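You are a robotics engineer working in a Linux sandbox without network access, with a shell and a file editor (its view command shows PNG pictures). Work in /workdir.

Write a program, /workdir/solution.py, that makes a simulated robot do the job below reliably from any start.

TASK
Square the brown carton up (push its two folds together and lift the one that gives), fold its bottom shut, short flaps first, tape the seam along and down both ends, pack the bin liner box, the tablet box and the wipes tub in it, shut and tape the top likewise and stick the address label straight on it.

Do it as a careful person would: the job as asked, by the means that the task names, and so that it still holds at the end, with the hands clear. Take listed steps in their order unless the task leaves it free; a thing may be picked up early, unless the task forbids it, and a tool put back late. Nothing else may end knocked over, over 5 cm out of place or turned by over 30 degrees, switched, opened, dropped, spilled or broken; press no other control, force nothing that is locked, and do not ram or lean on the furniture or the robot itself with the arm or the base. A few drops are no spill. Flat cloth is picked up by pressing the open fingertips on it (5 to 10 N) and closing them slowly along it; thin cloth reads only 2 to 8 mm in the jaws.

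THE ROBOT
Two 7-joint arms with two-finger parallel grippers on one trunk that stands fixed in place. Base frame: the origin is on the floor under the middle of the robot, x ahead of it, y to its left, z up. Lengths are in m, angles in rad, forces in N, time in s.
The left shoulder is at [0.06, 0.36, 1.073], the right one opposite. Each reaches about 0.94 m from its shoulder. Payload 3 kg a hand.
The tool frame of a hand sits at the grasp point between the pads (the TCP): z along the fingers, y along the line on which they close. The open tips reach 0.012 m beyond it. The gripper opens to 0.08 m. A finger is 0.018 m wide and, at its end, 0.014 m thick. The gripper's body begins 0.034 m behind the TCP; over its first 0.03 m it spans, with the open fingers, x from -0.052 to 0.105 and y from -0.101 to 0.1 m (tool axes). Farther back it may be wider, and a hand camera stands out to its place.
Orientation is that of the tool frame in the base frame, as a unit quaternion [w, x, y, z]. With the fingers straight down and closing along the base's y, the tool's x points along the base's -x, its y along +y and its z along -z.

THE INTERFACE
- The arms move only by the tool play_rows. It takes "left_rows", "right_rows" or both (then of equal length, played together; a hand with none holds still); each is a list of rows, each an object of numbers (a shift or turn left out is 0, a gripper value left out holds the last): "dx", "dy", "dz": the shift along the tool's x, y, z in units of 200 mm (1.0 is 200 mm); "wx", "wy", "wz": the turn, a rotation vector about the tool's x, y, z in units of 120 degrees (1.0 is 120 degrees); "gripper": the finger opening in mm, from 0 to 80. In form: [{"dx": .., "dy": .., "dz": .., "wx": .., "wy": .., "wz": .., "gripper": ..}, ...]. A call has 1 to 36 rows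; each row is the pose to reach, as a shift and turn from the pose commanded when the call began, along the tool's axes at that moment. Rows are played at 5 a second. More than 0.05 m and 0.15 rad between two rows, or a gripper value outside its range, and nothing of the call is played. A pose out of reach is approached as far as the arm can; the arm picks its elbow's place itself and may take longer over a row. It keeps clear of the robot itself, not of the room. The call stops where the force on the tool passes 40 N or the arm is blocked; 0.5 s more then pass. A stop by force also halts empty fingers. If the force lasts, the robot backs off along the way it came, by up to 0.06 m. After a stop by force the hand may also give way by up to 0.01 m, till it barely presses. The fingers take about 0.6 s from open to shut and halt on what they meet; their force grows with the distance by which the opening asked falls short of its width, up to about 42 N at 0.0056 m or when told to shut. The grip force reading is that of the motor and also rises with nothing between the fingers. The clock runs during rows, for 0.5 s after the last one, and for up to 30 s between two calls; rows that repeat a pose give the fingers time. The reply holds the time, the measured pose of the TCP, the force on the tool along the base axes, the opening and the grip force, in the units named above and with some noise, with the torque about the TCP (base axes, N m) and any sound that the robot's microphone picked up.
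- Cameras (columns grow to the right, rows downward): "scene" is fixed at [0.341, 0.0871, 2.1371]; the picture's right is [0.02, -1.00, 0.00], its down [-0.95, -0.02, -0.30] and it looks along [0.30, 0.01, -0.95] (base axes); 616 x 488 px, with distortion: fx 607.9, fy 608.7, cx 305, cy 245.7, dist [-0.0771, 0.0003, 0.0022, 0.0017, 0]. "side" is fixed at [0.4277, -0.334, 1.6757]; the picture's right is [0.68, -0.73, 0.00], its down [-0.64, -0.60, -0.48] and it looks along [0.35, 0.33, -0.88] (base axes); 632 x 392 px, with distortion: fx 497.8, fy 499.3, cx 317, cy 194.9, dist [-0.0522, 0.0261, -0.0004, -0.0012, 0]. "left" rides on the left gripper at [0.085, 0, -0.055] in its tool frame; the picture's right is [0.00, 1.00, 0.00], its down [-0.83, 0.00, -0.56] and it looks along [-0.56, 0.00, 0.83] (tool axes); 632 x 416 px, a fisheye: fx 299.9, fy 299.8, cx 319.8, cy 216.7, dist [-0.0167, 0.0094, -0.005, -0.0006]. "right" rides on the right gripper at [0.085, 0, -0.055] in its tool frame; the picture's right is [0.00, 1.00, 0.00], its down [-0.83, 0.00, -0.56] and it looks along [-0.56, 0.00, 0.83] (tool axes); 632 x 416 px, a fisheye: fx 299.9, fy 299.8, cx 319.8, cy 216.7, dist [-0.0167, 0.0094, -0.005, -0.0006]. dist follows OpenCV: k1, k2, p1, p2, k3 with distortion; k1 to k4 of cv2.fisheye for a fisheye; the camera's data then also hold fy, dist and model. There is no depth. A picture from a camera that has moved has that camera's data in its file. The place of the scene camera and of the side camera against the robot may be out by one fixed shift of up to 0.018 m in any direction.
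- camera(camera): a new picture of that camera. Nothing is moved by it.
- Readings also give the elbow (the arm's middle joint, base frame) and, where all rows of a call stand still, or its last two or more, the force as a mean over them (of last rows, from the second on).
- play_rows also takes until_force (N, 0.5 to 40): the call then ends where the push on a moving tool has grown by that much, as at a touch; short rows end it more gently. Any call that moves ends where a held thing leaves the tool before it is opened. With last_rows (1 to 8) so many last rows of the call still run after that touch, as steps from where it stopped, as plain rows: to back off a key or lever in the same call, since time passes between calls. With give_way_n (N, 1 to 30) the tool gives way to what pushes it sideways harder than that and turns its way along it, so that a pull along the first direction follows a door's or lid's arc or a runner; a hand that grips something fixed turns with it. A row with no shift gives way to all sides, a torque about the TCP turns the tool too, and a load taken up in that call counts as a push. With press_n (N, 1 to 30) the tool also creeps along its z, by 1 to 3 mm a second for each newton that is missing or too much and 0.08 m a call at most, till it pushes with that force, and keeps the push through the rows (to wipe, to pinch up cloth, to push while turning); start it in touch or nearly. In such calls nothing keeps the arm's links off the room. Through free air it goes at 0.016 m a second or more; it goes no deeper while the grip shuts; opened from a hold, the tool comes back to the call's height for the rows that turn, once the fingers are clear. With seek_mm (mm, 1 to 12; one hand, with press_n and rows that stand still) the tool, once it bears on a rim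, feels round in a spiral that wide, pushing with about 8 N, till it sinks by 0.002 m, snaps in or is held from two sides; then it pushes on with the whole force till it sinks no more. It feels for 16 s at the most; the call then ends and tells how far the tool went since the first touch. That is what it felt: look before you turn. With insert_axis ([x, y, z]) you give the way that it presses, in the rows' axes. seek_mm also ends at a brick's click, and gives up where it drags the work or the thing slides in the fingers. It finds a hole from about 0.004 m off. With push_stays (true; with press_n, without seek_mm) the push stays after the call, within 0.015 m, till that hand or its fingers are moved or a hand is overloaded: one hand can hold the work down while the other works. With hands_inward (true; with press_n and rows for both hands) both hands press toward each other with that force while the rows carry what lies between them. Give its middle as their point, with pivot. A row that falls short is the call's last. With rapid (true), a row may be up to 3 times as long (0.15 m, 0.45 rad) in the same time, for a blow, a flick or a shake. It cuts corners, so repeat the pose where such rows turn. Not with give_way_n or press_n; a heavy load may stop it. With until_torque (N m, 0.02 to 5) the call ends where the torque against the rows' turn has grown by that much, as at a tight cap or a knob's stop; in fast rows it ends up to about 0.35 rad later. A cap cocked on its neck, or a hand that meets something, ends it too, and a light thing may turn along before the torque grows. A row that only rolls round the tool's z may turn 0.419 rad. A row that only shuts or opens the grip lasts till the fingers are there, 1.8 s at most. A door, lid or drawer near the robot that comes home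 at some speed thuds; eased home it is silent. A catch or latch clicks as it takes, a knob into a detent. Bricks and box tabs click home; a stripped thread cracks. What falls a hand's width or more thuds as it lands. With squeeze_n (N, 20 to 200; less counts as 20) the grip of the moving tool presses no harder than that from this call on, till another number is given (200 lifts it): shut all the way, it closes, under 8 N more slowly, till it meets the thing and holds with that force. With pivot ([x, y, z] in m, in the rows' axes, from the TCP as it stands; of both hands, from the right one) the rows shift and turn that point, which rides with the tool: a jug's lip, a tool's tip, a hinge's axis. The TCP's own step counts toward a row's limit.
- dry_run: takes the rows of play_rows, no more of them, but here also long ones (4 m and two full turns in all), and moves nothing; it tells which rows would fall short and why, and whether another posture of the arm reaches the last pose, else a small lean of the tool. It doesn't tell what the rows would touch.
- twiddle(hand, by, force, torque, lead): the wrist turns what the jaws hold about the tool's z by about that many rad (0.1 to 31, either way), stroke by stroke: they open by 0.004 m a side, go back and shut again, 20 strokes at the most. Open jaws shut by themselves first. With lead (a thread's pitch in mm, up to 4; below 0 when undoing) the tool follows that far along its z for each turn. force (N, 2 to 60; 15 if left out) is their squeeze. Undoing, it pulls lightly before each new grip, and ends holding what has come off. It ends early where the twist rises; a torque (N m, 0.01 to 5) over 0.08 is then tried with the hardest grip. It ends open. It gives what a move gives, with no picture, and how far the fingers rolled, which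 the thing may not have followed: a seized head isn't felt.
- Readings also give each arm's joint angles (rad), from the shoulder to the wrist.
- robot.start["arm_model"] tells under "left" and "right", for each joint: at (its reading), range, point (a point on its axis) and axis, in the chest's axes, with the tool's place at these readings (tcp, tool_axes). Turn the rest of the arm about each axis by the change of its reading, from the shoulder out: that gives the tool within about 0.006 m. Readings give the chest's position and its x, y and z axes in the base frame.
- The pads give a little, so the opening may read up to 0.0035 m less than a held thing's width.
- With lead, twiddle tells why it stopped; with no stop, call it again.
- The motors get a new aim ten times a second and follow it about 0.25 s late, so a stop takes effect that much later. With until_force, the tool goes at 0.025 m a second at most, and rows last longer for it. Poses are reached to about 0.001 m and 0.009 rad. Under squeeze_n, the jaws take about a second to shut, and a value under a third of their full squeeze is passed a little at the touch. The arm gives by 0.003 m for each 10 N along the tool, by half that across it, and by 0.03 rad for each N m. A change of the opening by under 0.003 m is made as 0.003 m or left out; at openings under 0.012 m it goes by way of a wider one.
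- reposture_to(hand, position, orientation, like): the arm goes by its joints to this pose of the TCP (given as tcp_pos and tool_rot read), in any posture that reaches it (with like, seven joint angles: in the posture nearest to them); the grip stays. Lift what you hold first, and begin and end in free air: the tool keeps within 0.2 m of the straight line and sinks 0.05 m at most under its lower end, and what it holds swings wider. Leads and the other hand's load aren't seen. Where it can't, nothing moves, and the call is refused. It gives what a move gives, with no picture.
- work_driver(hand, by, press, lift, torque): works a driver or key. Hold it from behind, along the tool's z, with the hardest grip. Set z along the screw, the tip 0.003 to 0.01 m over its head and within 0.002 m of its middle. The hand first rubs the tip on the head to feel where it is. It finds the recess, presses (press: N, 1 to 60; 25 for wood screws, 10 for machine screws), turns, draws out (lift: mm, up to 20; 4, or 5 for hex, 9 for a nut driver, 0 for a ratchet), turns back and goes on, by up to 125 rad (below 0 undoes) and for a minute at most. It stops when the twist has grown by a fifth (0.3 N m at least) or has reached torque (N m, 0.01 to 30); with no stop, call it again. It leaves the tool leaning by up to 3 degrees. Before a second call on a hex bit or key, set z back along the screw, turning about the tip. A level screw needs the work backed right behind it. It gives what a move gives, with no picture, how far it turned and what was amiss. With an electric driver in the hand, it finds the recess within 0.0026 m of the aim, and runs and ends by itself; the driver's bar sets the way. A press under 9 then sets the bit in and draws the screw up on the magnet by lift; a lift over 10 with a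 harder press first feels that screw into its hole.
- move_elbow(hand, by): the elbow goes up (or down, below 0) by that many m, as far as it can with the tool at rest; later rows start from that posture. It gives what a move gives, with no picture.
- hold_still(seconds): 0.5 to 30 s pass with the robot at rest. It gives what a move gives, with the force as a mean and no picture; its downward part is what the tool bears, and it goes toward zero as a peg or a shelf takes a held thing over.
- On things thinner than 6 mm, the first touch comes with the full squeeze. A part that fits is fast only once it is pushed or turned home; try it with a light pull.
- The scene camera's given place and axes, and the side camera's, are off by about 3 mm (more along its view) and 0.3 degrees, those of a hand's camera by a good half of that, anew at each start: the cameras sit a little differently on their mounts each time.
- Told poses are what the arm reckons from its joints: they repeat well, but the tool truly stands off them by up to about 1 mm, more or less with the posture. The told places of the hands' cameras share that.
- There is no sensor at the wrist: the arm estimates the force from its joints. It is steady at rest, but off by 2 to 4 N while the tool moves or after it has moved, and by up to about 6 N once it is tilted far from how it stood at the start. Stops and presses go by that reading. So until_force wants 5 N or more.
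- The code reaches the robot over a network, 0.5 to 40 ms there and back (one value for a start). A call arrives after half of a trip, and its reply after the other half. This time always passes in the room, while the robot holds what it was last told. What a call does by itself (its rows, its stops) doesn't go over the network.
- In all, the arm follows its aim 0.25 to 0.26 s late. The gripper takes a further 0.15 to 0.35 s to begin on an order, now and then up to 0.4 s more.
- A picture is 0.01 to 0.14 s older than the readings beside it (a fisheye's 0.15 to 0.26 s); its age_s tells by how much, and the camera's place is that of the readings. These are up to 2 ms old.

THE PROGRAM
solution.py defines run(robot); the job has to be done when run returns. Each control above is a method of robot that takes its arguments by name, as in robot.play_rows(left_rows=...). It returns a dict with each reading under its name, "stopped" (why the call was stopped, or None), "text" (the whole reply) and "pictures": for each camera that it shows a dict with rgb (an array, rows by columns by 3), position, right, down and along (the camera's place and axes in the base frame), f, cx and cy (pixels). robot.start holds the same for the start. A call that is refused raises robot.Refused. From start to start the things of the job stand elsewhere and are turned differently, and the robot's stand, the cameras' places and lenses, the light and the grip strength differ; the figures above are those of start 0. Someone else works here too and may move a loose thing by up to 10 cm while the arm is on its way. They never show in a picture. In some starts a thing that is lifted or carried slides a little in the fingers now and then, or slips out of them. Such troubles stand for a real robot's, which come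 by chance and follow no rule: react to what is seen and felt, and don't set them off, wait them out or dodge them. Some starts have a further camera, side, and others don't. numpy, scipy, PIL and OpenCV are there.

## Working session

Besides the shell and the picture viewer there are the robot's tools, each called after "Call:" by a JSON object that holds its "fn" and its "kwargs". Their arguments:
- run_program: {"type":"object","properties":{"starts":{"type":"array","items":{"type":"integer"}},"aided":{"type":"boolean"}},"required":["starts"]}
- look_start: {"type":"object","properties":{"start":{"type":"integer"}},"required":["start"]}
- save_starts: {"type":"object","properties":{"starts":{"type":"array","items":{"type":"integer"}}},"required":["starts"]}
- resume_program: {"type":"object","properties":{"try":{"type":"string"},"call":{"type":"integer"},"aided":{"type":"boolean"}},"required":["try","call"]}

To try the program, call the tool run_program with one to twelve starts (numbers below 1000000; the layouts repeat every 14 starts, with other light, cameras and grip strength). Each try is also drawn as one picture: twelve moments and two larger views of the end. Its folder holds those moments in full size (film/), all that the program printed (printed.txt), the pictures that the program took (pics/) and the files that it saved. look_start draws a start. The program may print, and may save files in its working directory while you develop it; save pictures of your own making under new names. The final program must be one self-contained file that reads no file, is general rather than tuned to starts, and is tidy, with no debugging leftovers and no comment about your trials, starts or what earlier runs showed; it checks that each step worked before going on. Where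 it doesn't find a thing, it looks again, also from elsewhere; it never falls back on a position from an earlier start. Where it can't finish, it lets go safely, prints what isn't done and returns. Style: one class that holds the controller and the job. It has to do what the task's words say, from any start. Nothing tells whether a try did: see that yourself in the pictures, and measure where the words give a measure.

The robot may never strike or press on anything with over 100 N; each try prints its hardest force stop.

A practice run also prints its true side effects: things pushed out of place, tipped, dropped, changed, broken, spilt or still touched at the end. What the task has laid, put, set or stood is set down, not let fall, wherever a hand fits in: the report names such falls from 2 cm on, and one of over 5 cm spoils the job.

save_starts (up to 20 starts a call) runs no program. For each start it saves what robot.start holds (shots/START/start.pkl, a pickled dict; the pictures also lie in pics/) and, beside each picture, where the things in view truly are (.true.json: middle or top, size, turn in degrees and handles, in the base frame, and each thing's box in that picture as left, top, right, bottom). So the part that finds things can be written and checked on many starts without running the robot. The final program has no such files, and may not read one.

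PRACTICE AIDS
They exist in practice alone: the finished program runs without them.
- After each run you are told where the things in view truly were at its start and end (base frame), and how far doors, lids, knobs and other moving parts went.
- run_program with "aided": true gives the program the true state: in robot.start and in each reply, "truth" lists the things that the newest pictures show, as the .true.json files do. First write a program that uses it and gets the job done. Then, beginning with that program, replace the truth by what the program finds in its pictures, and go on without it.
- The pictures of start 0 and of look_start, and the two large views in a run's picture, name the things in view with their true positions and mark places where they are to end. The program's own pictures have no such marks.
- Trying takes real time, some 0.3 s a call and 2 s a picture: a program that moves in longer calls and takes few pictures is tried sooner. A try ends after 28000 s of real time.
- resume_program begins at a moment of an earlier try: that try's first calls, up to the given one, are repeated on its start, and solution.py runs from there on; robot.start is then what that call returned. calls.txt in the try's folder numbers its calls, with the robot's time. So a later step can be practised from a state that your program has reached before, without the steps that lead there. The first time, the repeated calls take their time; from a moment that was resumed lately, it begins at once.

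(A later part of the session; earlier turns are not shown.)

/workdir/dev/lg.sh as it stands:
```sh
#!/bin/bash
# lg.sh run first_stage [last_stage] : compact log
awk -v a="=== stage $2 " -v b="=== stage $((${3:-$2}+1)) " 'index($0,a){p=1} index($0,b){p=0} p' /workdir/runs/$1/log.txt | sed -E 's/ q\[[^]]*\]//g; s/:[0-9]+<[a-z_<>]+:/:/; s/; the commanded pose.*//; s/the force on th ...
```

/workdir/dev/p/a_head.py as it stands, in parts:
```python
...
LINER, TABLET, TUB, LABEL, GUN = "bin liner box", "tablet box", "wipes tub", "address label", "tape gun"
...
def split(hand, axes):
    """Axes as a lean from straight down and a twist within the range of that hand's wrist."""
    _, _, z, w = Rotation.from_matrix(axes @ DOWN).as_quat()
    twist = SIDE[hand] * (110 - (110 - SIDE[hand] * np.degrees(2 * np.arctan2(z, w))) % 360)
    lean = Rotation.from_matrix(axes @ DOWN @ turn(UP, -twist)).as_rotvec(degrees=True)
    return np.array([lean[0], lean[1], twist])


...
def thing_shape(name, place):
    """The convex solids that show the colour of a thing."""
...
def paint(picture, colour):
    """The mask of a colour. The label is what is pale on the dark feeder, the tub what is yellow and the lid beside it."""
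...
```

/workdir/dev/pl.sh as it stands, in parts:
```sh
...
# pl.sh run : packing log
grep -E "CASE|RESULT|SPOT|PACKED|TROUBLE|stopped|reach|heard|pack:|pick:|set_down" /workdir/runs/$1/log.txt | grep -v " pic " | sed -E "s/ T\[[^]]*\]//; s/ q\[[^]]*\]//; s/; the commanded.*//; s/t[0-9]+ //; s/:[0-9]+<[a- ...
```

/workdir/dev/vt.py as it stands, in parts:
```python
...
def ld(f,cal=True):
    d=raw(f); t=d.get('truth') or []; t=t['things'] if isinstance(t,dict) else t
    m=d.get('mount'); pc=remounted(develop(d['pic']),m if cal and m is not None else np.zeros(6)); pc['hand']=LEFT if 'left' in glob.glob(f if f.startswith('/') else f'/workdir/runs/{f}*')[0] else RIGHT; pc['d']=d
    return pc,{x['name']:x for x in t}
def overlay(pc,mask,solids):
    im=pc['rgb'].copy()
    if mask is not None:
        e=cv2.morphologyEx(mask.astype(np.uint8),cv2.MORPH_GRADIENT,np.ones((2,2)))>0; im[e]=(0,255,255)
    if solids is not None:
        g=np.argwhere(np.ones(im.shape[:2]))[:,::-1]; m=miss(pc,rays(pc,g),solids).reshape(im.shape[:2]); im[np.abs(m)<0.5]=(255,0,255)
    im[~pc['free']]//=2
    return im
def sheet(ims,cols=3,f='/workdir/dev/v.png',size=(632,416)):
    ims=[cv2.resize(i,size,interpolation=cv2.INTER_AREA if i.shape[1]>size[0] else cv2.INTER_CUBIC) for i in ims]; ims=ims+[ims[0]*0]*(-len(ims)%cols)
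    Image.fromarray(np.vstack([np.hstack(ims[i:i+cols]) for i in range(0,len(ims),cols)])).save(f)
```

```bash
cd /workdir/dev && grep -n -E "SPOT wipes|TROUBLE|=== " ../runs/073_start51/log.txt | cut -c1-170 | head -60; sed -n '/^def develop/,/^def tube_shape/p' p/a_head.py
```

```text
1:=== stage 0 finding the things after call 0
20:   SPOT wipes tub True [0.5855 0.1731 0.     0.048  0.048  0.071 ] sc 1.00 err [-0.5 1.1] -79.0 z0.785 tilt 0
25:=== stage 1 making room after call 13
28:   SPOT wipes tub True [0.5847 0.1731 0.     0.048  0.048  0.071 ] sc 0.99 err [-1.3 1.1] -79.0 z0.785 tilt 0
36:!!! TROUBLE the arm was stopped: stopped in row 5 (left hand): the held thing left the tool; the commanded pose is now the measured one
43:=== stage 1 making room after call 26
46:   SPOT wipes tub True [  0.588    0.331  -80.4733   0.071    0.048    0.048 ] sc 0.97 err [-0.0 3.0] 84.5 z0.774 tilt 89
49:   SPOT wipes tub False [  0.588    0.331  -80.4733   0.071    0.048    0.048 ] sc 0.56 err [-0.0 3.0] 84.5 z0.774 tilt 89
52:   SPOT wipes tub False [  0.588    0.331  -80.4733   0.071    0.048    0.048 ] sc 0.52 err [-0.0 3.0] 84.5 z0.774 tilt 89
55:   SPOT wipes tub False [  0.588    0.331  -80.4733   0.071    0.048    0.048 ] sc 0.00 err [-0.0 3.0] 84.5 z0.774 tilt 89
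58:   SPOT wipes tub False [  0.588    0.331  -80.4733   0.071    0.048    0.048 ] sc 0.48 err [-0.0 3.0] 84.5 z0.774 tilt 89
61:   SPOT wipes tub False [  0.588    0.331  -80.4733   0.071    0.048    0.048 ] sc 0.55 err [-0.0 3.0] 84.5 z0.774 tilt 89
64:   SPOT wipes tub False [  0.588    0.331  -80.4733   0.071    0.048    0.048 ] sc 0.50 err [-0.0 3.0] 84.5 z0.774 tilt 89
65:!!! TROUBLE not found: wipes tub
72:=== stage 1 making room after call 46
85:=== stage 2 squaring the carton after call 56
125:=== stage 3 standing it bottom up after call 86
136:=== stage 4 setting it straight after call 94
153:=== stage 5 opening the long bottom flaps after call 106
174:=== stage 6 folding the short bottom flaps after call 122
198:=== stage 7 folding the long bottom flaps after call 139
220:=== stage 8 taping the bottom after call 156
280:=== stage 9 turning the carton upright after call 198
296:=== stage 10 setting it straight again after call 211
302:=== stage 11 opening the long top flaps after call 214
323:=== stage 12 packing the goods after call 230
342:!!! TROUBLE the arm was stopped: stopped in row 5 (left hand): the held thing left the tool; the commanded pose is now the measured one
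349:=== stage 12 packing the goods after call 249
390:!!! TROUBLE the arm was stopped: stopped in row 5 (left hand): the held thing left the tool; the commanded pose is now the measured one
397:=== stage 12 packing the goods after call 286
419:!!! TROUBLE the arm was stopped: stopped in row 12 (left hand): the held thing left the tool; the commanded pose is now the measured one
426:=== stage 12 packing the goods after call 307
464:   SPOT wipes tub False [  0.588    0.331  -80.4733   0.071    0.048    0.048 ] sc 0.56 err [-0.0 3.0] 84.5 z0.774 tilt 89
467:   SPOT wipes tub False [  0.588    0.331  -80.4733   0.071    0.048    0.048 ] sc 0.44 err [-0.0 3.0] 84.5 z0.774 tilt 89
470:   SPOT wipes tub False [  0.588    0.331  -80.4733   0.071    0.048    0.048 ] sc 0.00 err [-0.0 3.0] 84.5 z0.774 tilt 89
473:   SPOT wipes tub False [  0.588    0.331  -80.4733   0.071    0.048    0.048 ] sc 0.53 err [-0.0 3.0] 84.5 z0.774 tilt 89
476:   SPOT wipes tub False [  0.588    0.331  -80.4733   0.071    0.048    0.048 ] sc 0.55 err [-0.0 3.0] 84.5 z0.774 tilt 89
479:   SPOT wipes tub False [  0.588    0.331  -80.4733   0.071    0.048    0.048 ] sc 0.54 err [-0.0 3.0] 84.5 z0.774 tilt 89
480:!!! TROUBLE not found: wipes tub
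487:=== stage 12 packing the goods after call 353
501:   SPOT wipes tub False [  0.588    0.331  -80.4733   0.071    0.048    0.048 ] sc 0.56 err [-0.0 3.0] 84.5 z0.774 tilt 89
504:   SPOT wipes tub False [  0.588    0.331  -80.4733   0.071    0.048    0.048 ] sc 0.42 err [-0.0 3.0] 84.5 z0.774 tilt 89
507:   SPOT wipes tub False [  0.588    0.331  -80.4733   0.071    0.048    0.048 ] sc 0.00 err [-0.0 3.0] 84.5 z0.774 tilt 89
510:   SPOT wipes tub False [  0.588    0.331  -80.4733   0.071    0.048    0.048 ] sc 0.54 err [-0.0 3.0] 84.5 z0.774 tilt 89
513:   SPOT wipes tub False [  0.588    0.331  -80.4733   0.071    0.048    0.048 ] sc 0.53 err [-0.0 3.0] 84.5 z0.774 tilt 89
516:   SPOT wipes tub False [  0.588    0.331  -80.4733   0.071    0.048    0.048 ] sc 0.54 err [-0.0 3.0] 84.5 z0.774 tilt 89
517:!!! TROUBLE not found: wipes tub
524:=== stage 12 packing the goods after call 379
538:   SPOT wipes tub False [  0.588    0.331  -80.4733   0.071    0.048    0.048 ] sc 0.56 err [-0.0 3.0] 84.5 z0.774 tilt 89
541:   SPOT wipes tub False [  0.588    0.331  -80.4733   0.071    0.048    0.048 ] sc 0.43 err [-0.0 3.0] 84.5 z0.774 tilt 89
544:   SPOT wipes tub False [  0.588    0.331  -80.4733   0.071    0.048    0.048 ] sc 0.00 err [-0.0 3.0] 84.5 z0.774 tilt 89
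547:   SPOT wipes tub False [  0.588    0.331  -80.4733   0.071    0.048    0.048 ] sc 0.47 err [-0.0 3.0] 84.5 z0.774 tilt 89
550:   SPOT wipes tub False [  0.588    0.331  -80.4733   0.071    0.048    0.048 ] sc 0.56 err [-0.0 3.0] 84.5 z0.774 tilt 89
553:   SPOT wipes tub False [  0.588    0.331  -80.4733   0.071    0.048    0.048 ] sc 0.52 err [-0.0 3.0] 84.5 z0.774 tilt 89
554:!!! TROUBLE not found: wipes tub
561:=== stage 12 packing the goods after call 405
575:   SPOT wipes tub False [  0.588    0.331  -80.4733   0.071    0.048    0.048 ] sc 0.57 err [-0.0 3.0] 84.5 z0.774 tilt 89
578:   SPOT wipes tub False [  0.588    0.331  -80.4733   0.071    0.048    0.048 ] sc 0.41 err [-0.0 3.0] 84.5 z0.774 tilt 89
581:   SPOT wipes tub False [  0.588    0.331  -80.4733   0.071    0.048    0.048 ] sc 0.00 err [-0.0 3.0] 84.5 z0.774 tilt 89
584:   SPOT wipes tub False [  0.588    0.331  -80.4733   0.071    0.048    0.048 ] sc 0.59 err [-0.0 3.0] 84.5 z0.774 tilt 89
def develop(picture):
    """Add white-balanced colours to a picture, and the part that the hand itself doesn't hide."""
    rgb = cv2.GaussianBlur(picture["rgb"].astype(np.float32), (0, 0), 0.7) + 1
    level = rgb.mean(2, keepdims=True)
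    grey = (level[..., 0] > 0.7 * np.percentile(level, 60)) & (np.abs(rgb / level - 1).max(2) < 0.15)
    rows, columns = np.indices(grey.shape)
    below, aside = rows - picture["cy"], np.abs(columns - picture["cx"])
    free = (np.hypot(below, aside) < 300) & (below < 170) & ((below < 62) | (aside < 88)) & (rows > 1)
    hsv = cv2.cvtColor(rgb / np.median(rgb[grey], 0), cv2.COLOR_RGB2HSV)
    axes = np.array([picture["right"], picture["down"], picture["along"]])
    return {**picture, "axes": axes, "hsv": hsv, "free": free}


def remounted(picture, mount):
    """The picture with its camera turned and shifted on its mount."""
    return {**picture, "position": picture["position"] + mount[3:] @ picture["axes"],
            "axes": Rotation.from_rotvec(mount[:3], degrees=True).as_matrix() @ picture["axes"]}


def filled(mask, least=30):
    """The convex hulls of the larger patches of a mask."""
    result = np.zeros(mask.shape, np.uint8)
    for contour in cv2.findContours(mask.astype(np.uint8), cv2.RETR_EXTERNAL, cv2.CHAIN_APPROX_SIMPLE)[0]:
        if cv2.contourArea(contour) > least:
            cv2.fillConvexPoly(result, cv2.convexHull(contour), 1)
    return result > 0


def paint(picture, colour):
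    """The mask of a colour. The label is what is pale on the dark feeder, the tub what is yellow and the lid beside it."""
    hue, saturation, value = cv2.split(picture["hsv"])
    pale = (saturation < 0.15) & (value > 0.5)
    if colour == "pale":
        return pale
    if colour == "label":
        rows, columns = np.nonzero(picture["free"] & (value < 0.62) & (saturation < 0.55))
        over = on_table(ground(picture, np.column_stack([columns, rows]), TABLE), 0.05)
        dark = np.zeros(hue.shape, bool)
        dark[rows[over], columns[over]] = True
        return filled(dark, 1200) & pale & (value > 0.8)
    if colour == "tub":
        side = filled(paint(picture, "yellow"))
        distance = cv2.distanceTransform(np.uint8(~side), cv2.DIST_L2, 3)
        near, around = (pale & (distance < reach) for reach in (30, 90))
        if not near.any():
            return side
        tub = cv2.erode(np.uint8(side | (near & (value > 0.95 * np.percentile(value[near], 95)))), np.ones((3, 3)))
        rest = cv2.erode(np.uint8(~side & (~pale | (distance > 130) | (value < np.median(value[around])))), np.ones((7, 7)))
        return filled(cv2.watershed(cv2.GaussianBlur(picture["rgb"], (0, 0), 0.7), np.int32(2 * tub + rest)) == 2)
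    middle, tolerance, least = COLOURS[colour]
    least += 0.28 * np.maximum(0.9 - value, 0) * (colour in ("brown", "amber"))
    return (np.abs(wrap(hue - middle)) < tolerance) & (saturation > least) & (value > 0.16)


def sample(picture, points):
    """Hue, saturation and value where these points show."""
    pixels = np.float32(pixels_of(picture, np.array(points)))
    return cv2.remap(picture["hsv"], pixels[None], None, cv2.INTER_LINEAR)[0].T


def on_table(points, margin=0.0):
    return np.all(np.abs(points[:, :2] - (0.92, -0.095)) < np.array([0.38, 0.655]) - margin, axis=1)


def patches(picture, mask, z):
    """The middles of the largest patches of a mask that lie over the table, if they are at height z."""
    _, _, stats, middles = cv2.connectedComponentsWithStats((mask & picture["free"]).astype(np.uint8))
    order = [i for i in np.argsort(-stats[:, cv2.CC_STAT_AREA]) if i and stats[i, cv2.CC_STAT_AREA] > 60]
    points = ground(picture, middles[order].reshape(-1, 2), z)
    return points[on_table(points)][:2]


def miss(picture, directions, solids):
    """By how many pixels each direction misses the solids; below zero inside their outline."""
    least = np.ones(len(directions))
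    for corners in solids:
        seen = corners - picture["position"]
        local = seen @ facing(seen.mean(0), picture["axes"][0])
        ring = seen[cv2.convexHull((local[:, :2] / local[:, 2:]).astype(np.float32), returnPoints=False)[:, 0]]
        normals = np.cross(ring, np.roll(ring, 1, 0))
        normals /= np.linalg.norm(normals, axis=1, keepdims=True) + 1e-12
        least = np.minimum(least, (directions @ normals.T).max(1))
    return least * picture["f"]


def match(pictures, masks, shape, guesses, spread, reach=25):
    """Fit the outline of shape(place, picture) to the masks. Gives the best place and its score, up to 1."""
    views = []
    for picture, mask in zip(pictures, masks):
        contours = cv2.findContours(mask.astype(np.uint8), cv2.RETR_EXTERNAL, cv2.CHAIN_APPROX_NONE)[0]
        contours = [c for c in contours if len(c) > 24]
        solid = cv2.drawContours(np.zeros(mask.shape, np.uint8), contours, -1, 1, cv2.FILLED)
        edge = np.vstack([np.zeros((0, 2), int)] + [c[::2, 0] for c in contours])
        grid = np.argwhere(picture["free"][::3, ::3])[:, ::-1] * 3
        views.append((picture, rays(picture, edge[picture["free"][edge[:, 1], edge[:, 0]]]),
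                      rays(picture, grid), solid[grid[:, 1], grid[:, 0]]))

    def errors(place, margin, near):
        return np.concatenate([miss(p, edge, shape(place, p)) for p, edge in near]) + 0.5 + 0.3 * margin

    def refine(guess):
        near = [(p, edge[np.abs(miss(p, edge, shape(guess, p))) < 60]) for p, edge, _, _ in views]
        change, nudges = np.zeros(len(guess) + 1), np.eye(len(guess) + 1)
        for scale in np.geomspace(reach, 1.2, 16):
            error, *nudged = [errors(guess + c[:-1] * spread, c[-1], near) for c in (change, *(change + 0.01 * nudges))]
            slopes = (np.array(nudged) - error) / 0.01
            weighted = slopes * 0.1 / (1 + (error / scale) ** 2) ** 2
            change -= np.linalg.solve(weighted @ slopes.T + nudges, weighted @ error + change)
        return guess + change[:-1] * spread

    def score(place):
        gaps = np.concatenate([miss(p, grid, shape(place, p)) for p, _, grid, _ in views])
        shown = np.concatenate([view[3] for view in views])
        inner, outer = shown[(gaps < -1.5) & (gaps > -8)], shown[(gaps > 1.5) & (gaps < 8)]
        return inner.mean() - outer.mean() if min(len(inner), len(outer)) > 15 else 0.0

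    places = [refine(guess) for guess in np.array(guesses, float)]
    return max([(None, 0.0)] + [(place, score(place)) for place in places], key=lambda result: result[1])


def match_gun(pictures):
    """Try the gun in every attitude wherever red shows in several pictures, and fit the likeliest."""
    def votes(colour, points):
        count = 0
        for picture, shares in zip(pictures, blurred[colour]):
            columns, rows = pixels_of(picture, points.reshape(-1, 3)).astype(int).T
            count += shares[rows.clip(0, shares.shape[0] - 1), columns.clip(0, shares.shape[1] - 1)]
        return count.reshape(points.shape[:-1]) * (points[..., 2] > TABLE - 0.01)

    masks = {colour: [paint(picture, colour) & picture["free"] for picture in pictures] for colour in ("red", "amber")}
    blurred = {colour: [cv2.GaussianBlur(np.float32(mask), (0, 0), 4) for mask in masks[colour]] for colour in masks}
    middles = [point for z in np.arange(0.76, 1.02, 0.015) for p, red in zip(pictures, masks["red"]) for point in patches(p, red, z)]
    middles = np.unique(np.round(np.reshape(middles, (-1, 3)), 2), axis=0)
    turns = Rotation.from_euler("xyz", list(itertools.product(range(0, 360, 30), range(-80, 81, 16), range(0, 360, 12))), degrees=True)
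    handle, rim = (part @ turns.inv().as_matrix() for part in (np.outer(np.linspace(-0.055, 0.055, 5), X),
                                                               np.vstack([drum(ROLL, 0.044, 0)[:30:6], ROLLER])))
    guesses = []
    for middle in middles[np.argsort(-votes("red", middles))[:40]]:
        worth = votes("red", middle + handle).mean(1) + votes("amber", middle + rim).mean(1)
        guesses += [(worth[i], *middle, *turns[i].as_rotvec(degrees=True)) for i in np.argsort(-worth)[:3]]
    return match(pictures, [red | amber for red, amber in zip(*masks.values())], lambda place, _: gun_shape(place),
                 [guess[1:] for guess in sorted(guesses)[-12:]], np.array([0.02] * 3 + [15] * 3))


def lattice(*limits):
    return np.array(list(itertools.product(*(np.linspace(a, b, int((b - a) / 0.012) + 2) for a, b in limits))))


BODY = np.vstack([lattice((-0.021, 0.021), (-0.101, 0.101), (-0.05, -0.034)),
                  lattice((-0.03, 0.03), (-0.101, 0.101), (-0.105, -0.055)),
                  lattice((-0.052, -0.028), (-0.016, 0.016), (-0.078, -0.045)),
                  lattice((0.07, 0.105), (-0.012, 0.012), (-0.08, -0.048)),
                  *(drum(-UP * z, 0.046, -0.02) for z in (0.11, 0.15, 0.19))])
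FINGER = np.vstack([lattice((-0.009, 0.009), (0, 0.014), (-0.01, 0.012)),
                    lattice((-0.009, 0.009), (0, 0.026), (-0.034, -0.016))])


def hand_points(pose, opening):
    finger = FINGER + Y * opening / 2
    return pose[0] + np.vstack([BODY, finger, finger * (1, -1, 1)]) @ pose[1].T


def footprints(name, place):
    """Upright boxes (middle, yaw, half length, half width, height) that hold a thing."""
    if name == GUN:
        parts = [(0.005, 0, 0.066, 0.012, 0.045), (0.126, 0.025, 0.05, 0.05, 0.06), (0.2, -0.01, 0.05, 0.04, 0.06)]
    elif name == LABEL:
        parts = [(0.015, 0, 0.073, 0.06, 0.078)]
    else:
        parts = [(0, 0, place[3] / 2, place[4] / 2, place[5])]
    return [(spot(place) + heading(place[2]) * u + heading(place[2] + 90) * v, place[2], *rest) for u, v, *rest in parts]


def room(points, boxes):
    """The least distance of the points from the boxes; below zero if one is inside."""
    least = 1.0
    for middle, yaw, half_length, half_width, height in boxes:
        local = (points - middle) @ turn(UP, yaw)
        beyond = np.column_stack([np.abs(local[:, :2]), local[:, 2]]) - (half_length, half_width, height)
        least = min(least, (np.linalg.norm(np.maximum(beyond, 0), axis=1) + np.minimum(beyond.max(1), 0)).min())
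    return least


def stretch(hand, pose):
    """How far the wrist is from the shoulder: the arm is straight at 0.72. Gives 1 if the wrist can't turn so far."""
    wrist = pose[0] - 0.21 * pose[1][:, 2] - (0.06, 0.36 * SIDE[hand], 1.073)
    roll = SIDE[hand] * (split(hand, pose[1])[2] - np.degrees(np.arctan2(wrist[1], wrist[0])))
    local = wrist @ pose[1]
    return np.hypot(np.hypot(*local[:2]) - 0.088, local[2]) if -210 < roll < 110 else 1.0


def lifted(hand, pose, height):
    """The pose raised to that height, or as far towards it as the arm reaches."""
    poses = [shifted(pose, UP * rise) for rise in np.linspace(max(height - pose[0][2], 0), 0, 10)]
    return next((pose for pose in poses if stretch(hand, pose) < 0.718), poses[0])


def leaning(out, degrees, camera=1):
    """Axes of a hand that leans towards out, with its camera on that side or, at -1, on the other."""
    return facing(-UP * cos(degrees) - out * sin(degrees), camera * (out * cos(degrees) - UP * sin(degrees)))


def held_at(point, axes, part):
    """The pose that brings a part of the hand, given in the tool's axes, to a point."""
    return point - axes @ part, axes


def touching(point, normal, axes):
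    """The pose that sets the foremost corners of the shut fingertips on a point of a face."""
    corners = np.array([(x, y, 0.012) for x in (-0.009, 0.009) for y in (-0.014, 0.014)])
    depth = corners @ axes.T @ normal
    return held_at(point, axes, corners[depth < depth.min() + 1e-4].mean(0))


def backstop_pose(fold, across, lean, height=None):
    """The open fingertips stand against the fold of the lying carton that doesn't give."""
    height = 0.002 + 0.018 * sin(lean) if height is None else height
    return held_at(fold + UP * height, leaning(-across, lean, -1), (0.009, 0, 0.012))


def hook_pose(fold, across, angle, inset=0.0):
    """One open finger hooks the fold that gives, with the carton opened by this angle."""
    ahead = np.cross(UP, across) * -np.sign(across[1])
    lean, radius = np.interp(angle, (6, 25), (18, 26)), WIDTH - inset
    along, back = ahead * sin(lean) - UP * cos(lean), -ahead * cos(lean) - UP * sin(lean)
    x, outward = back * cos(28) - across * sin(28), across * cos(28) + back * sin(28)
    reach = LENGTH + radius * cos(angle) + CARD * sin(angle) * (angle < 90)
    height = radius * sin(angle) + np.interp(angle, (15, 40), (0.01, 0.007)) - 0.08 * sin(28) * sin(lean)
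    return fold + across * reach + UP * height - x * 0.009 - outward * 0.04 - along * 0.012, facing(along, x)


def clasp_poses(middle, axis, half_span, pitch, lean):
    """The fingertips of both hands face each other along the axis, pitched about it."""
    return {hand: held_at(middle + axis * side * half_span, turn(axis, pitch) @ leaning(axis * side, lean), (-0.009, 0, 0.012))
            for hand, side in SIDE.items()}


def grasp_pose(place, grip):
    """A grip is (twist against the thing, lean, sideways tilt, shift along the thing, depth below its top)."""
    twist, lean, tilt, shift, depth = grip
    along = heading(place[2] + twist)
    return spot(place, TABLE + place[5] - depth) + along * shift, turn(along, tilt) @ leaning(along, lean, -1)


def grip_width(place, grip):
    return place[3 if grip[0] % 180 == 90 else 4]


def is_tipped(name, place):
    return abs(place[5] - SIZES[name][0][2]) > 0.015


def righted(place, grip):
    """The place and grip of a thing after a quarter turn about the line that the jaws close on."""
    twist, lean, tilt, shift, depth = grip
    return np.r_[place[:2], place[2] + twist, place[:2:-1]], (0, lean - 90, tilt, depth - place[5] / 2, place[3] / 2 - shift)


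def gun_grips(home):
    """Ways to take a fallen gun: the hand's pose in the gun's axes, the opening, a cost, and where to set it down.

    Lying flat it goes straight home; upside down it is stood on its edge; from its edge it is tipped flat.
    """
    level = turn(UP, home[2])
    for pitch, tilt, along in itertools.product((-15, 0, 15), range(-30, 31, 10), (0.055, 0.025)):
        axes, cost = turn(Y, pitch) @ DOWN, abs(pitch) / 20 + (tilt / 12) ** 2 + (along < 0.04)
        yield (X * along, turn(X, tilt) @ axes), 0.045, cost, (spot(home, 0.779) + level[:, 0] * along, level @ axes)
        if along < 0.04:
            yield (X * along, turn(X, tilt + 180) @ axes), 0.045, cost, (np.array([0.64, -0.38, 0.895]), facing(heading(40), UP + heading(130) * 0.9))
    for yaw, tilt, side in itertools.product(range(0, 360, 10), (-12, 0, 12), (1, -1)):
        axes = turn(UP, yaw) @ turn(X, tilt + 90 * side) @ DOWN
        yield (ROLL - axes[:, 2] * 0.028, axes), 0.08, (tilt / 8) ** 2, (np.array([0.74, -0.42, 0.83]), turn(X, 45 * side) @ DOWN)


def label_pose(tips, ahead, pitch):
    return held_at(tips, facing(ahead * cos(pitch) - UP * sin(pitch), np.cross(UP, ahead)), (0, 0, 0.012))


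def tries(trouble, count=3):
    """Count attempts; a loop over them that isn't left early ends in this trouble."""
    yield from range(count)
    raise RuntimeError(trouble)
```

```bash
cd /workdir/dev && sed -n '44,64p' ../runs/073_start51/log.txt | grep " pic " ; python3 - <<'E'
from vt import *
import re
L=open('../runs/073_start51/log.txt').read().split('\n')[43:64]
ns=[int(l.split()[0]) for l in L if ' pic ' in l]
ims=[]
for n in ns[:6]:
    pc,T=ld(f'073_start51/c{n:03d}')
    ims.append(overlay(pc,paint(pc,'tub'),thing_shape(TUB,np.array([.588,.328,-80,.071,.048,.048]))))
print(T['wipes tub'])
sheet(ims,2)
E
sed -n '/^def thing_shape/,/^def [a-z]*_shape/p' p/a_head.py
```

```text
28 pic left pick:733<move_aside:774
30 pic left pick:733<move_aside:774
32 pic left survey:651<pick:735
34 pic left survey:651<pick:735
36 pic left survey:651<pick:735
38 pic left survey:651<pick:735
40 pic left survey:651<pick:735
{'name': 'wipes tub', 'centre': [0.588, 0.328, 0.774], 'size': [0.048, 0.048, 0.071], 'yaw': -165.0, 'tilt': 89, 'foot_top_z': [0.743, 0.804]}
def thing_shape(name, place):
    """The convex solids that show the colour of a thing."""
    ahead, left = heading(place[2]), heading(place[2] + 90)
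    if name == GUN:
        return [block(spot(place, 0.779) + ahead * 0.005, ahead * 0.13, left * 0.022, UP * 0.03),
                drum(spot(place, 0.808) + ahead * 0.126 + left * 0.025, 0.035, 0.001)]
    length, width, height = place[3:]
    if name == TUB and length > height:
        return [spot(place, TABLE + 0.023) + drum(-UP * length / 2, 0.023, length) @ facing(ahead, left).T]
    if name == TUB:
        return [np.vstack([drum(spot(place), 0.022, 0), drum(spot(place, TABLE + height - 0.01), width / 2, 0.01)])]
    if name == LABEL:
        return [block(spot(place, TABLE + height), ahead * length, left * width, UP * 0.0004)]
    return [block(spot(place, TABLE + height / 2), ahead * length, left * width, UP * height)]


def gun_frame(place):
    """The origin and axes of the gun lying anyhow; place holds that origin and a rotation vector."""
    return place[:3], Rotation.from_rotvec(place[3:], degrees=True).as_matrix()


def gun_shape(place):
```

View /workdir/dev/v.png

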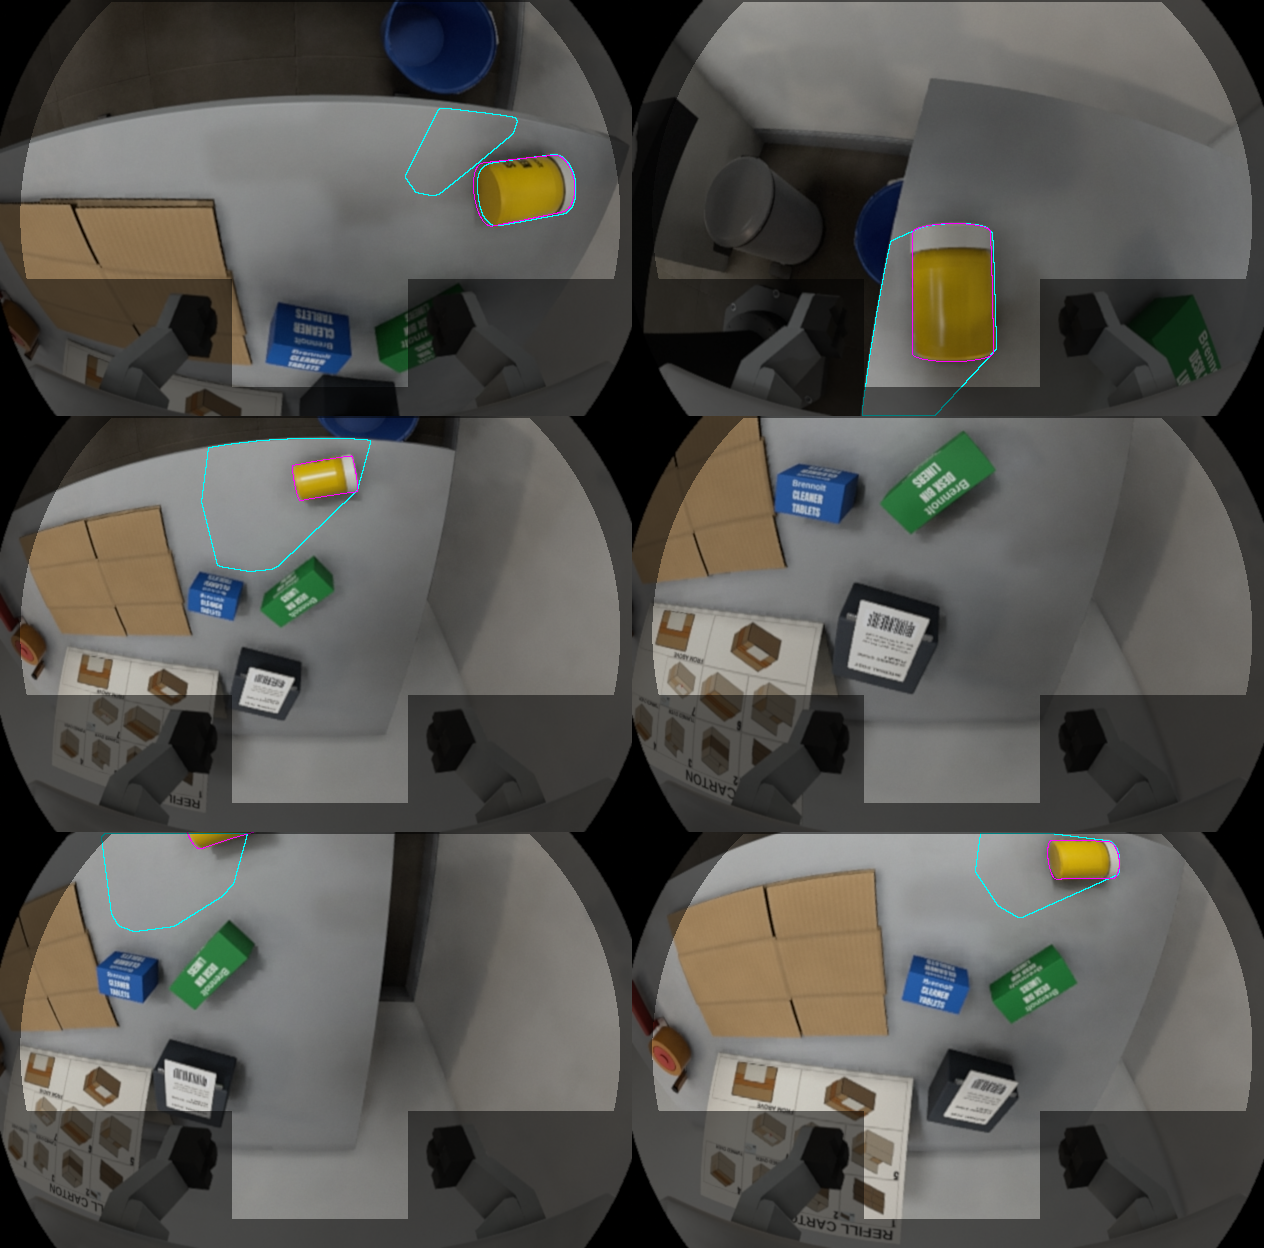

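```bash
cd /workdir/dev && grep -E "SPOT tape" ../runs/073_start54/log.txt | cut -c1-150; grep -n -A3 "^151 t" ../runs/073_start54/log.txt | cut -c1-400; grep -E "^15[0-2]" ../runs/073_start54/calls.txt | cut -c1-300;  ./lg.sh 073_start48 15 | sed -E 's/\|l \[[^|]*\|/|/' | cut -c1-170 | sed -n '1,45p' | grep -v "TRUE\|hold_flaps"
```

```text
   SPOT tape gun True [ 0.6985 -0.4104  7.9522  0.307   0.125   0.058 ] sc 0.95 err [-0.5 0.6] 2.0 z0.779 tilt 0
   SPOT tape gun True [ 0.6969 -0.4105  6.6653  0.307   0.125   0.058 ] sc 1.00 err [-2.1 0.5] 0.7 z0.779 tilt 0
   SPOT tape gun True [ 0.7187 -0.4072  7.1079  0.307   0.125   0.058 ] sc 0.96 err [-2.3 -0.2] 0.1 z0.779 tilt 0
   SPOT tape gun True [ 0.7194 -0.407   7.0866  0.307   0.125   0.058 ] sc 1.00 err [-1.6 -0.0] 0.1 z0.779 tilt 0
212:151 t380 put_gun_back:1220<lay_strip:1275  |l [647 3 944] F[0.4 0.9 2.9] w0.0 g18 T[0.40 0.18 -0.11] q[-0.5 0.9 1.1 1.9 0.1 0.4 -1.3] |r [740 -382 958] F[-0.8 -1.7 -0.2] w22.0 g23 T[0.04 0.40 -0.03] q[0.0 0.8 -0.4 1.4 1.2 1.7 0.9]
213-     >> stopped in row 20 (right hand): the force on the tool passed its limit at 40 N (the readings are from after the stop); the commanded pose is now the measured one
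214-!!! TROUBLE the arm was stopped: stopped in row 20 (right hand): the force on the tool passed its limit at 40 N (the readings are from after the stop); the commanded pose is now the measured one
215-152 t387 put_gun_back:1220<attempt:1414  |r [756 -403 808] F[-1.4 0.7 -3.2] w22.0 g23 T[-0.35 0.04 -0.06] q[0.3 0.9 -0.5 1.6 0.5 0.8 -0.4]
150 376.0 s play_rows
151 380.4 s play_rows
152 387.1 s play_rows
=== stage 15 taping the top after call 286
287 t734 travel:608  |r [656 -259 1012] F[0.3 -0.2 -1.3] w79.3 g0 T[-0.18 -0.09 0.12]
   FIT ('[655.8 -88.3]', '[1.1 0.5 53.1 44.6 90.0 90.0]') sc 0.94
290 t740 travel:1238  |r [656 -318 992] F[0.8 0.4 -0.3] w79.3 g0 T[-0.15 0.05 0.32]
   FIT ('[659.1 -84.6]', '[0.7 -0.3 90.0 90.0 90.0 90.0]') sc 0.85
298 t750 travel:1204  |r [705 -503 920] F[1.1 -0.4 0.0] w79.3 g0 T[-0.22 0.05 0.22]
   SPOT tape gun True [ 0.6501 -0.5061  5.0648  0.307   0.125   0.058 ] sc 1.00 err [-0.9 0.9] 0.1 z0.779 tilt 0
300 t752 take_gun:1250  |r [708 -501 840] F[0.7 -0.1 0.6] w36.3 g0 T[-0.15 0.15 0.25]
301 t754 take_gun:1250  |r [707 -501 781] F[1.5 -0.3 -0.4] w36.3 g0 T[-0.22 0.02 0.42]
302 t756 jaws:1210  |r [708 -502 781] F[2.0 -0.9 1.8] w21.9 g35 T[0.03 0.10 0.05]
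303 t762 take_gun:1250  |r [740 -380 969] F[0.2 -0.4 -1.7] w21.9 g35 T[-0.37 0.12 0.11]
   HOLD [58.0 1.1 0.6] sc 0.98
305 t768 lay_strip:1303  |r [793 -83 1041] F[5.5 -1.9 -3.1] w22.9 g35 T[-0.24 -0.82 0.35]
     >> heard: rip, snap, rip
306 t770 run_roller:1259  |r [761 -84 1042] F[5.5 -1.0 -3.8] w25.8 g34 T[-0.11 -1.16 0.08]
!!! TROUBLE the tape gun is caught at the far edge
307 t778 put_gun_back:1414  |r [707 -500 810] F[0.0 0.5 -2.7] w21.9 g35 T[-0.20 0.38 0.28]
     >> heard: rip, snap
308 t780 put_gun_back:1414  |r [708 -500 770] F[0.2 -0.2 -0.8] w21.9 g35 T[-0.43 -0.46 -0.12]
309 t781 jaws:554  |r [706 -500 770] F[0.3 -0.1 -0.4] w35.8 g0 T[0.00 -0.08 0.13]
310 t782 put_gun_back:1414  |r [707 -500 870] F[-0.4 0.0 0.6] w35.8 g0 T[-0.15 -0.03 0.26]
311 t784 jaws:554  |l [564 -92 872] F[0.2 -0.5 5.3] w48.6 g0 T[0.13 0.13 0.18]
312 t786 jaws:554  |r [707 -500 870] F[-0.3 -0.3 0.3] w51.9 g0 T[-0.16 -0.12 0.27]
313 t787 attempt:1405  |r [708 -500 920] F[0.2 -0.2 -0.5] w51.9 g0 T[-0.12 -0.03 0.35]
314 t791 travel:1414  |r [580 -330 1100] F[-0.5 -0.4 -0.2] w51.9 g0 T[-0.26 -0.03 0.13]
315 t793 unwind:1414 reposture_to |l [580 330 1100] F[1.8 -1.0 -1.5] w49.0 g0 T[0.13 0.23 0.03]
316 t794 unwind:1414 reposture_to |r [580 -330 1100] F[-0.1 -0.8 -1.2] w51.9 g0 T[-0.28 0.07 0.25]
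=== stage 15 taping the top after call 316
317 t799 travel:608  |r [660 -255 1013] F[0.5 0.0 0.0] w80.0 g0 T[-0.29 -0.07 0.14]
   FIT ('[654.9 -87.2]', '[0.1 0.3 53.3 53.0 90.0 90.0]') sc 0.95
320 t804 travel:1238  |r [655 -316 992] F[-0.3 -0.8 0.9] w80.0 g0 T[-0.18 0.04 0.15]
   FIT ('[658.6 -86.3]', '[0.1 -0.1 90.0 90.0 90.0 90.0]') sc 0.88
```

```bash
cd /workdir/dev && for r in 073_start48 066_start2 071_start7 073_start50 073_start52; do echo $r; grep -E "SPOT tape|caught|put_gun_back.*\|r|heard" ../runs/$r/log.txt | sed -E 's/\|l \[[^|]*\|/|/; s/ q\[[^]]*\]//; s/0.307.*sc/sc/; s/:[0-9]+<[a-z_<>]+:[0-9]+//' | grep -E "SPOT|caught" | cut -c1-110; done; grep -h -E "heard" ../runs/073_start*/log.txt | sort | uniq -c | sort -rn | head -30
```

```text
073_start48
   SPOT tape gun True [ 0.6494 -0.5079  6.3662  sc 0.98 err [1.4 1.1] 1.4 z0.779 tilt 0
   SPOT tape gun True [ 0.6471 -0.508   4.9592  sc 1.00 err [-0.9 1.0] -0.0 z0.779 tilt 0
   SPOT tape gun True [ 0.6501 -0.5061  5.0648  sc 1.00 err [-0.9 0.9] 0.1 z0.779 tilt 0
!!! TROUBLE the tape gun is caught at the far edge
   SPOT tape gun True [ 0.6954 -0.4992  4.9488  sc 0.95 err [-1.6 0.8] -0.1 z0.779 tilt 0
   SPOT tape gun True [ 0.6963 -0.499   4.9929  sc 0.99 err [-0.7 1.0] -0.0 z0.779 tilt 0
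066_start2
   SPOT tape gun True [  0.703   -0.4754 -11.0227   sc 0.98 err [-1.0 2.6] 1.0 z0.779 tilt 0
   SPOT tape gun True [  0.7034  -0.4767 -11.8676   sc 1.00 err [-0.6 1.3] 0.1 z0.779 tilt 0
!!! TROUBLE the tape gun is caught at the far edge
   SPOT tape gun True [  0.6891  -0.4776 -11.3469   sc 0.99 err [-0.9 1.4] 0.7 z0.779 tilt 0
   SPOT tape gun True [  0.6904  -0.4765 -11.1544   sc 1.00 err [-0.6 1.5] 0.8 z0.779 tilt 0
071_start7
   SPOT tape gun True [ 0.7265 -0.4485 22.1063  sc 0.98 err [-0.5 0.5] 1.1 z0.779 tilt 0
   SPOT tape gun True [ 0.7256 -0.4492 20.829   sc 1.00 err [-1.4 -0.2] -0.2 z0.779 tilt 0
!!! TROUBLE the tape gun is caught at the far edge
   SPOT tape gun True [ 0.7139 -0.4449 20.6685  sc 1.00 err [-1.1 0.1] 0.7 z0.779 tilt 0
   SPOT tape gun True [ 0.7143 -0.4428 20.3983  sc 1.00 err [-1.7 0.2] 0.4 z0.779 tilt 0
!!! TROUBLE the tape gun is caught at the far edge
   SPOT tape gun True [ 0.7051 -0.4385 20.2318  sc 1.00 err [-0.9 -0.5] 0.2 z0.779 tilt 0
   SPOT tape gun True [ 0.6996 -0.4397 20.485   sc 1.00 err [-1.4 0.3] 0.5 z0.779 tilt 0
   SPOT tape gun True [ 0.6938 -0.4415 20.5244  sc 0.99 err [-1.2 0.5] -0.5 z0.779 tilt 0
   SPOT tape gun True [ 0.6888 -0.4428 20.8414  sc 1.00 err [-1.2 0.2] -0.2 z0.779 tilt 0
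073_start50
   SPOT tape gun True [  0.7256  -0.362  -12.7624   sc 0.98 err [-1.4 1.0] 0.2 z0.779 tilt 0
   SPOT tape gun True [  0.7255  -0.3616 -12.9445   sc 1.00 err [-1.5 1.4] 0.1 z0.779 tilt 0
   SPOT tape gun True [  0.7283  -0.3605 -12.2709   sc 1.00 err [-1.7 1.5] 0.7 z0.779 tilt 0
073_start52
   SPOT tape gun True [ 0.6842 -0.4262  0.8294  sc 0.95 err [0.2 0.8] 1.8 z0.779 tilt 0
   SPOT tape gun True [ 0.684  -0.4252 -0.2516  sc 0.99 err [-0.0 1.8] 0.7 z0.779 tilt 0
   SPOT tape gun True [ 0.685  -0.4237 -0.2238  sc 1.00 err [-1.0 0.3] 0.8 z0.779 tilt 0
     32      >> heard: rip
     30      >> heard: rip, rip, rip
     11      >> heard: rip, snap
      7      >> heard: rip, rip
      4      >> heard: thud
      3      >> heard: rip, snap, rip, snap, rip, snap
      1      >> heard: snap
      1      >> heard: rip, snap, rip, snap, rip
      1      >> heard: rip, snap, rip, snap
      1      >> heard: rip, snap, rip
```

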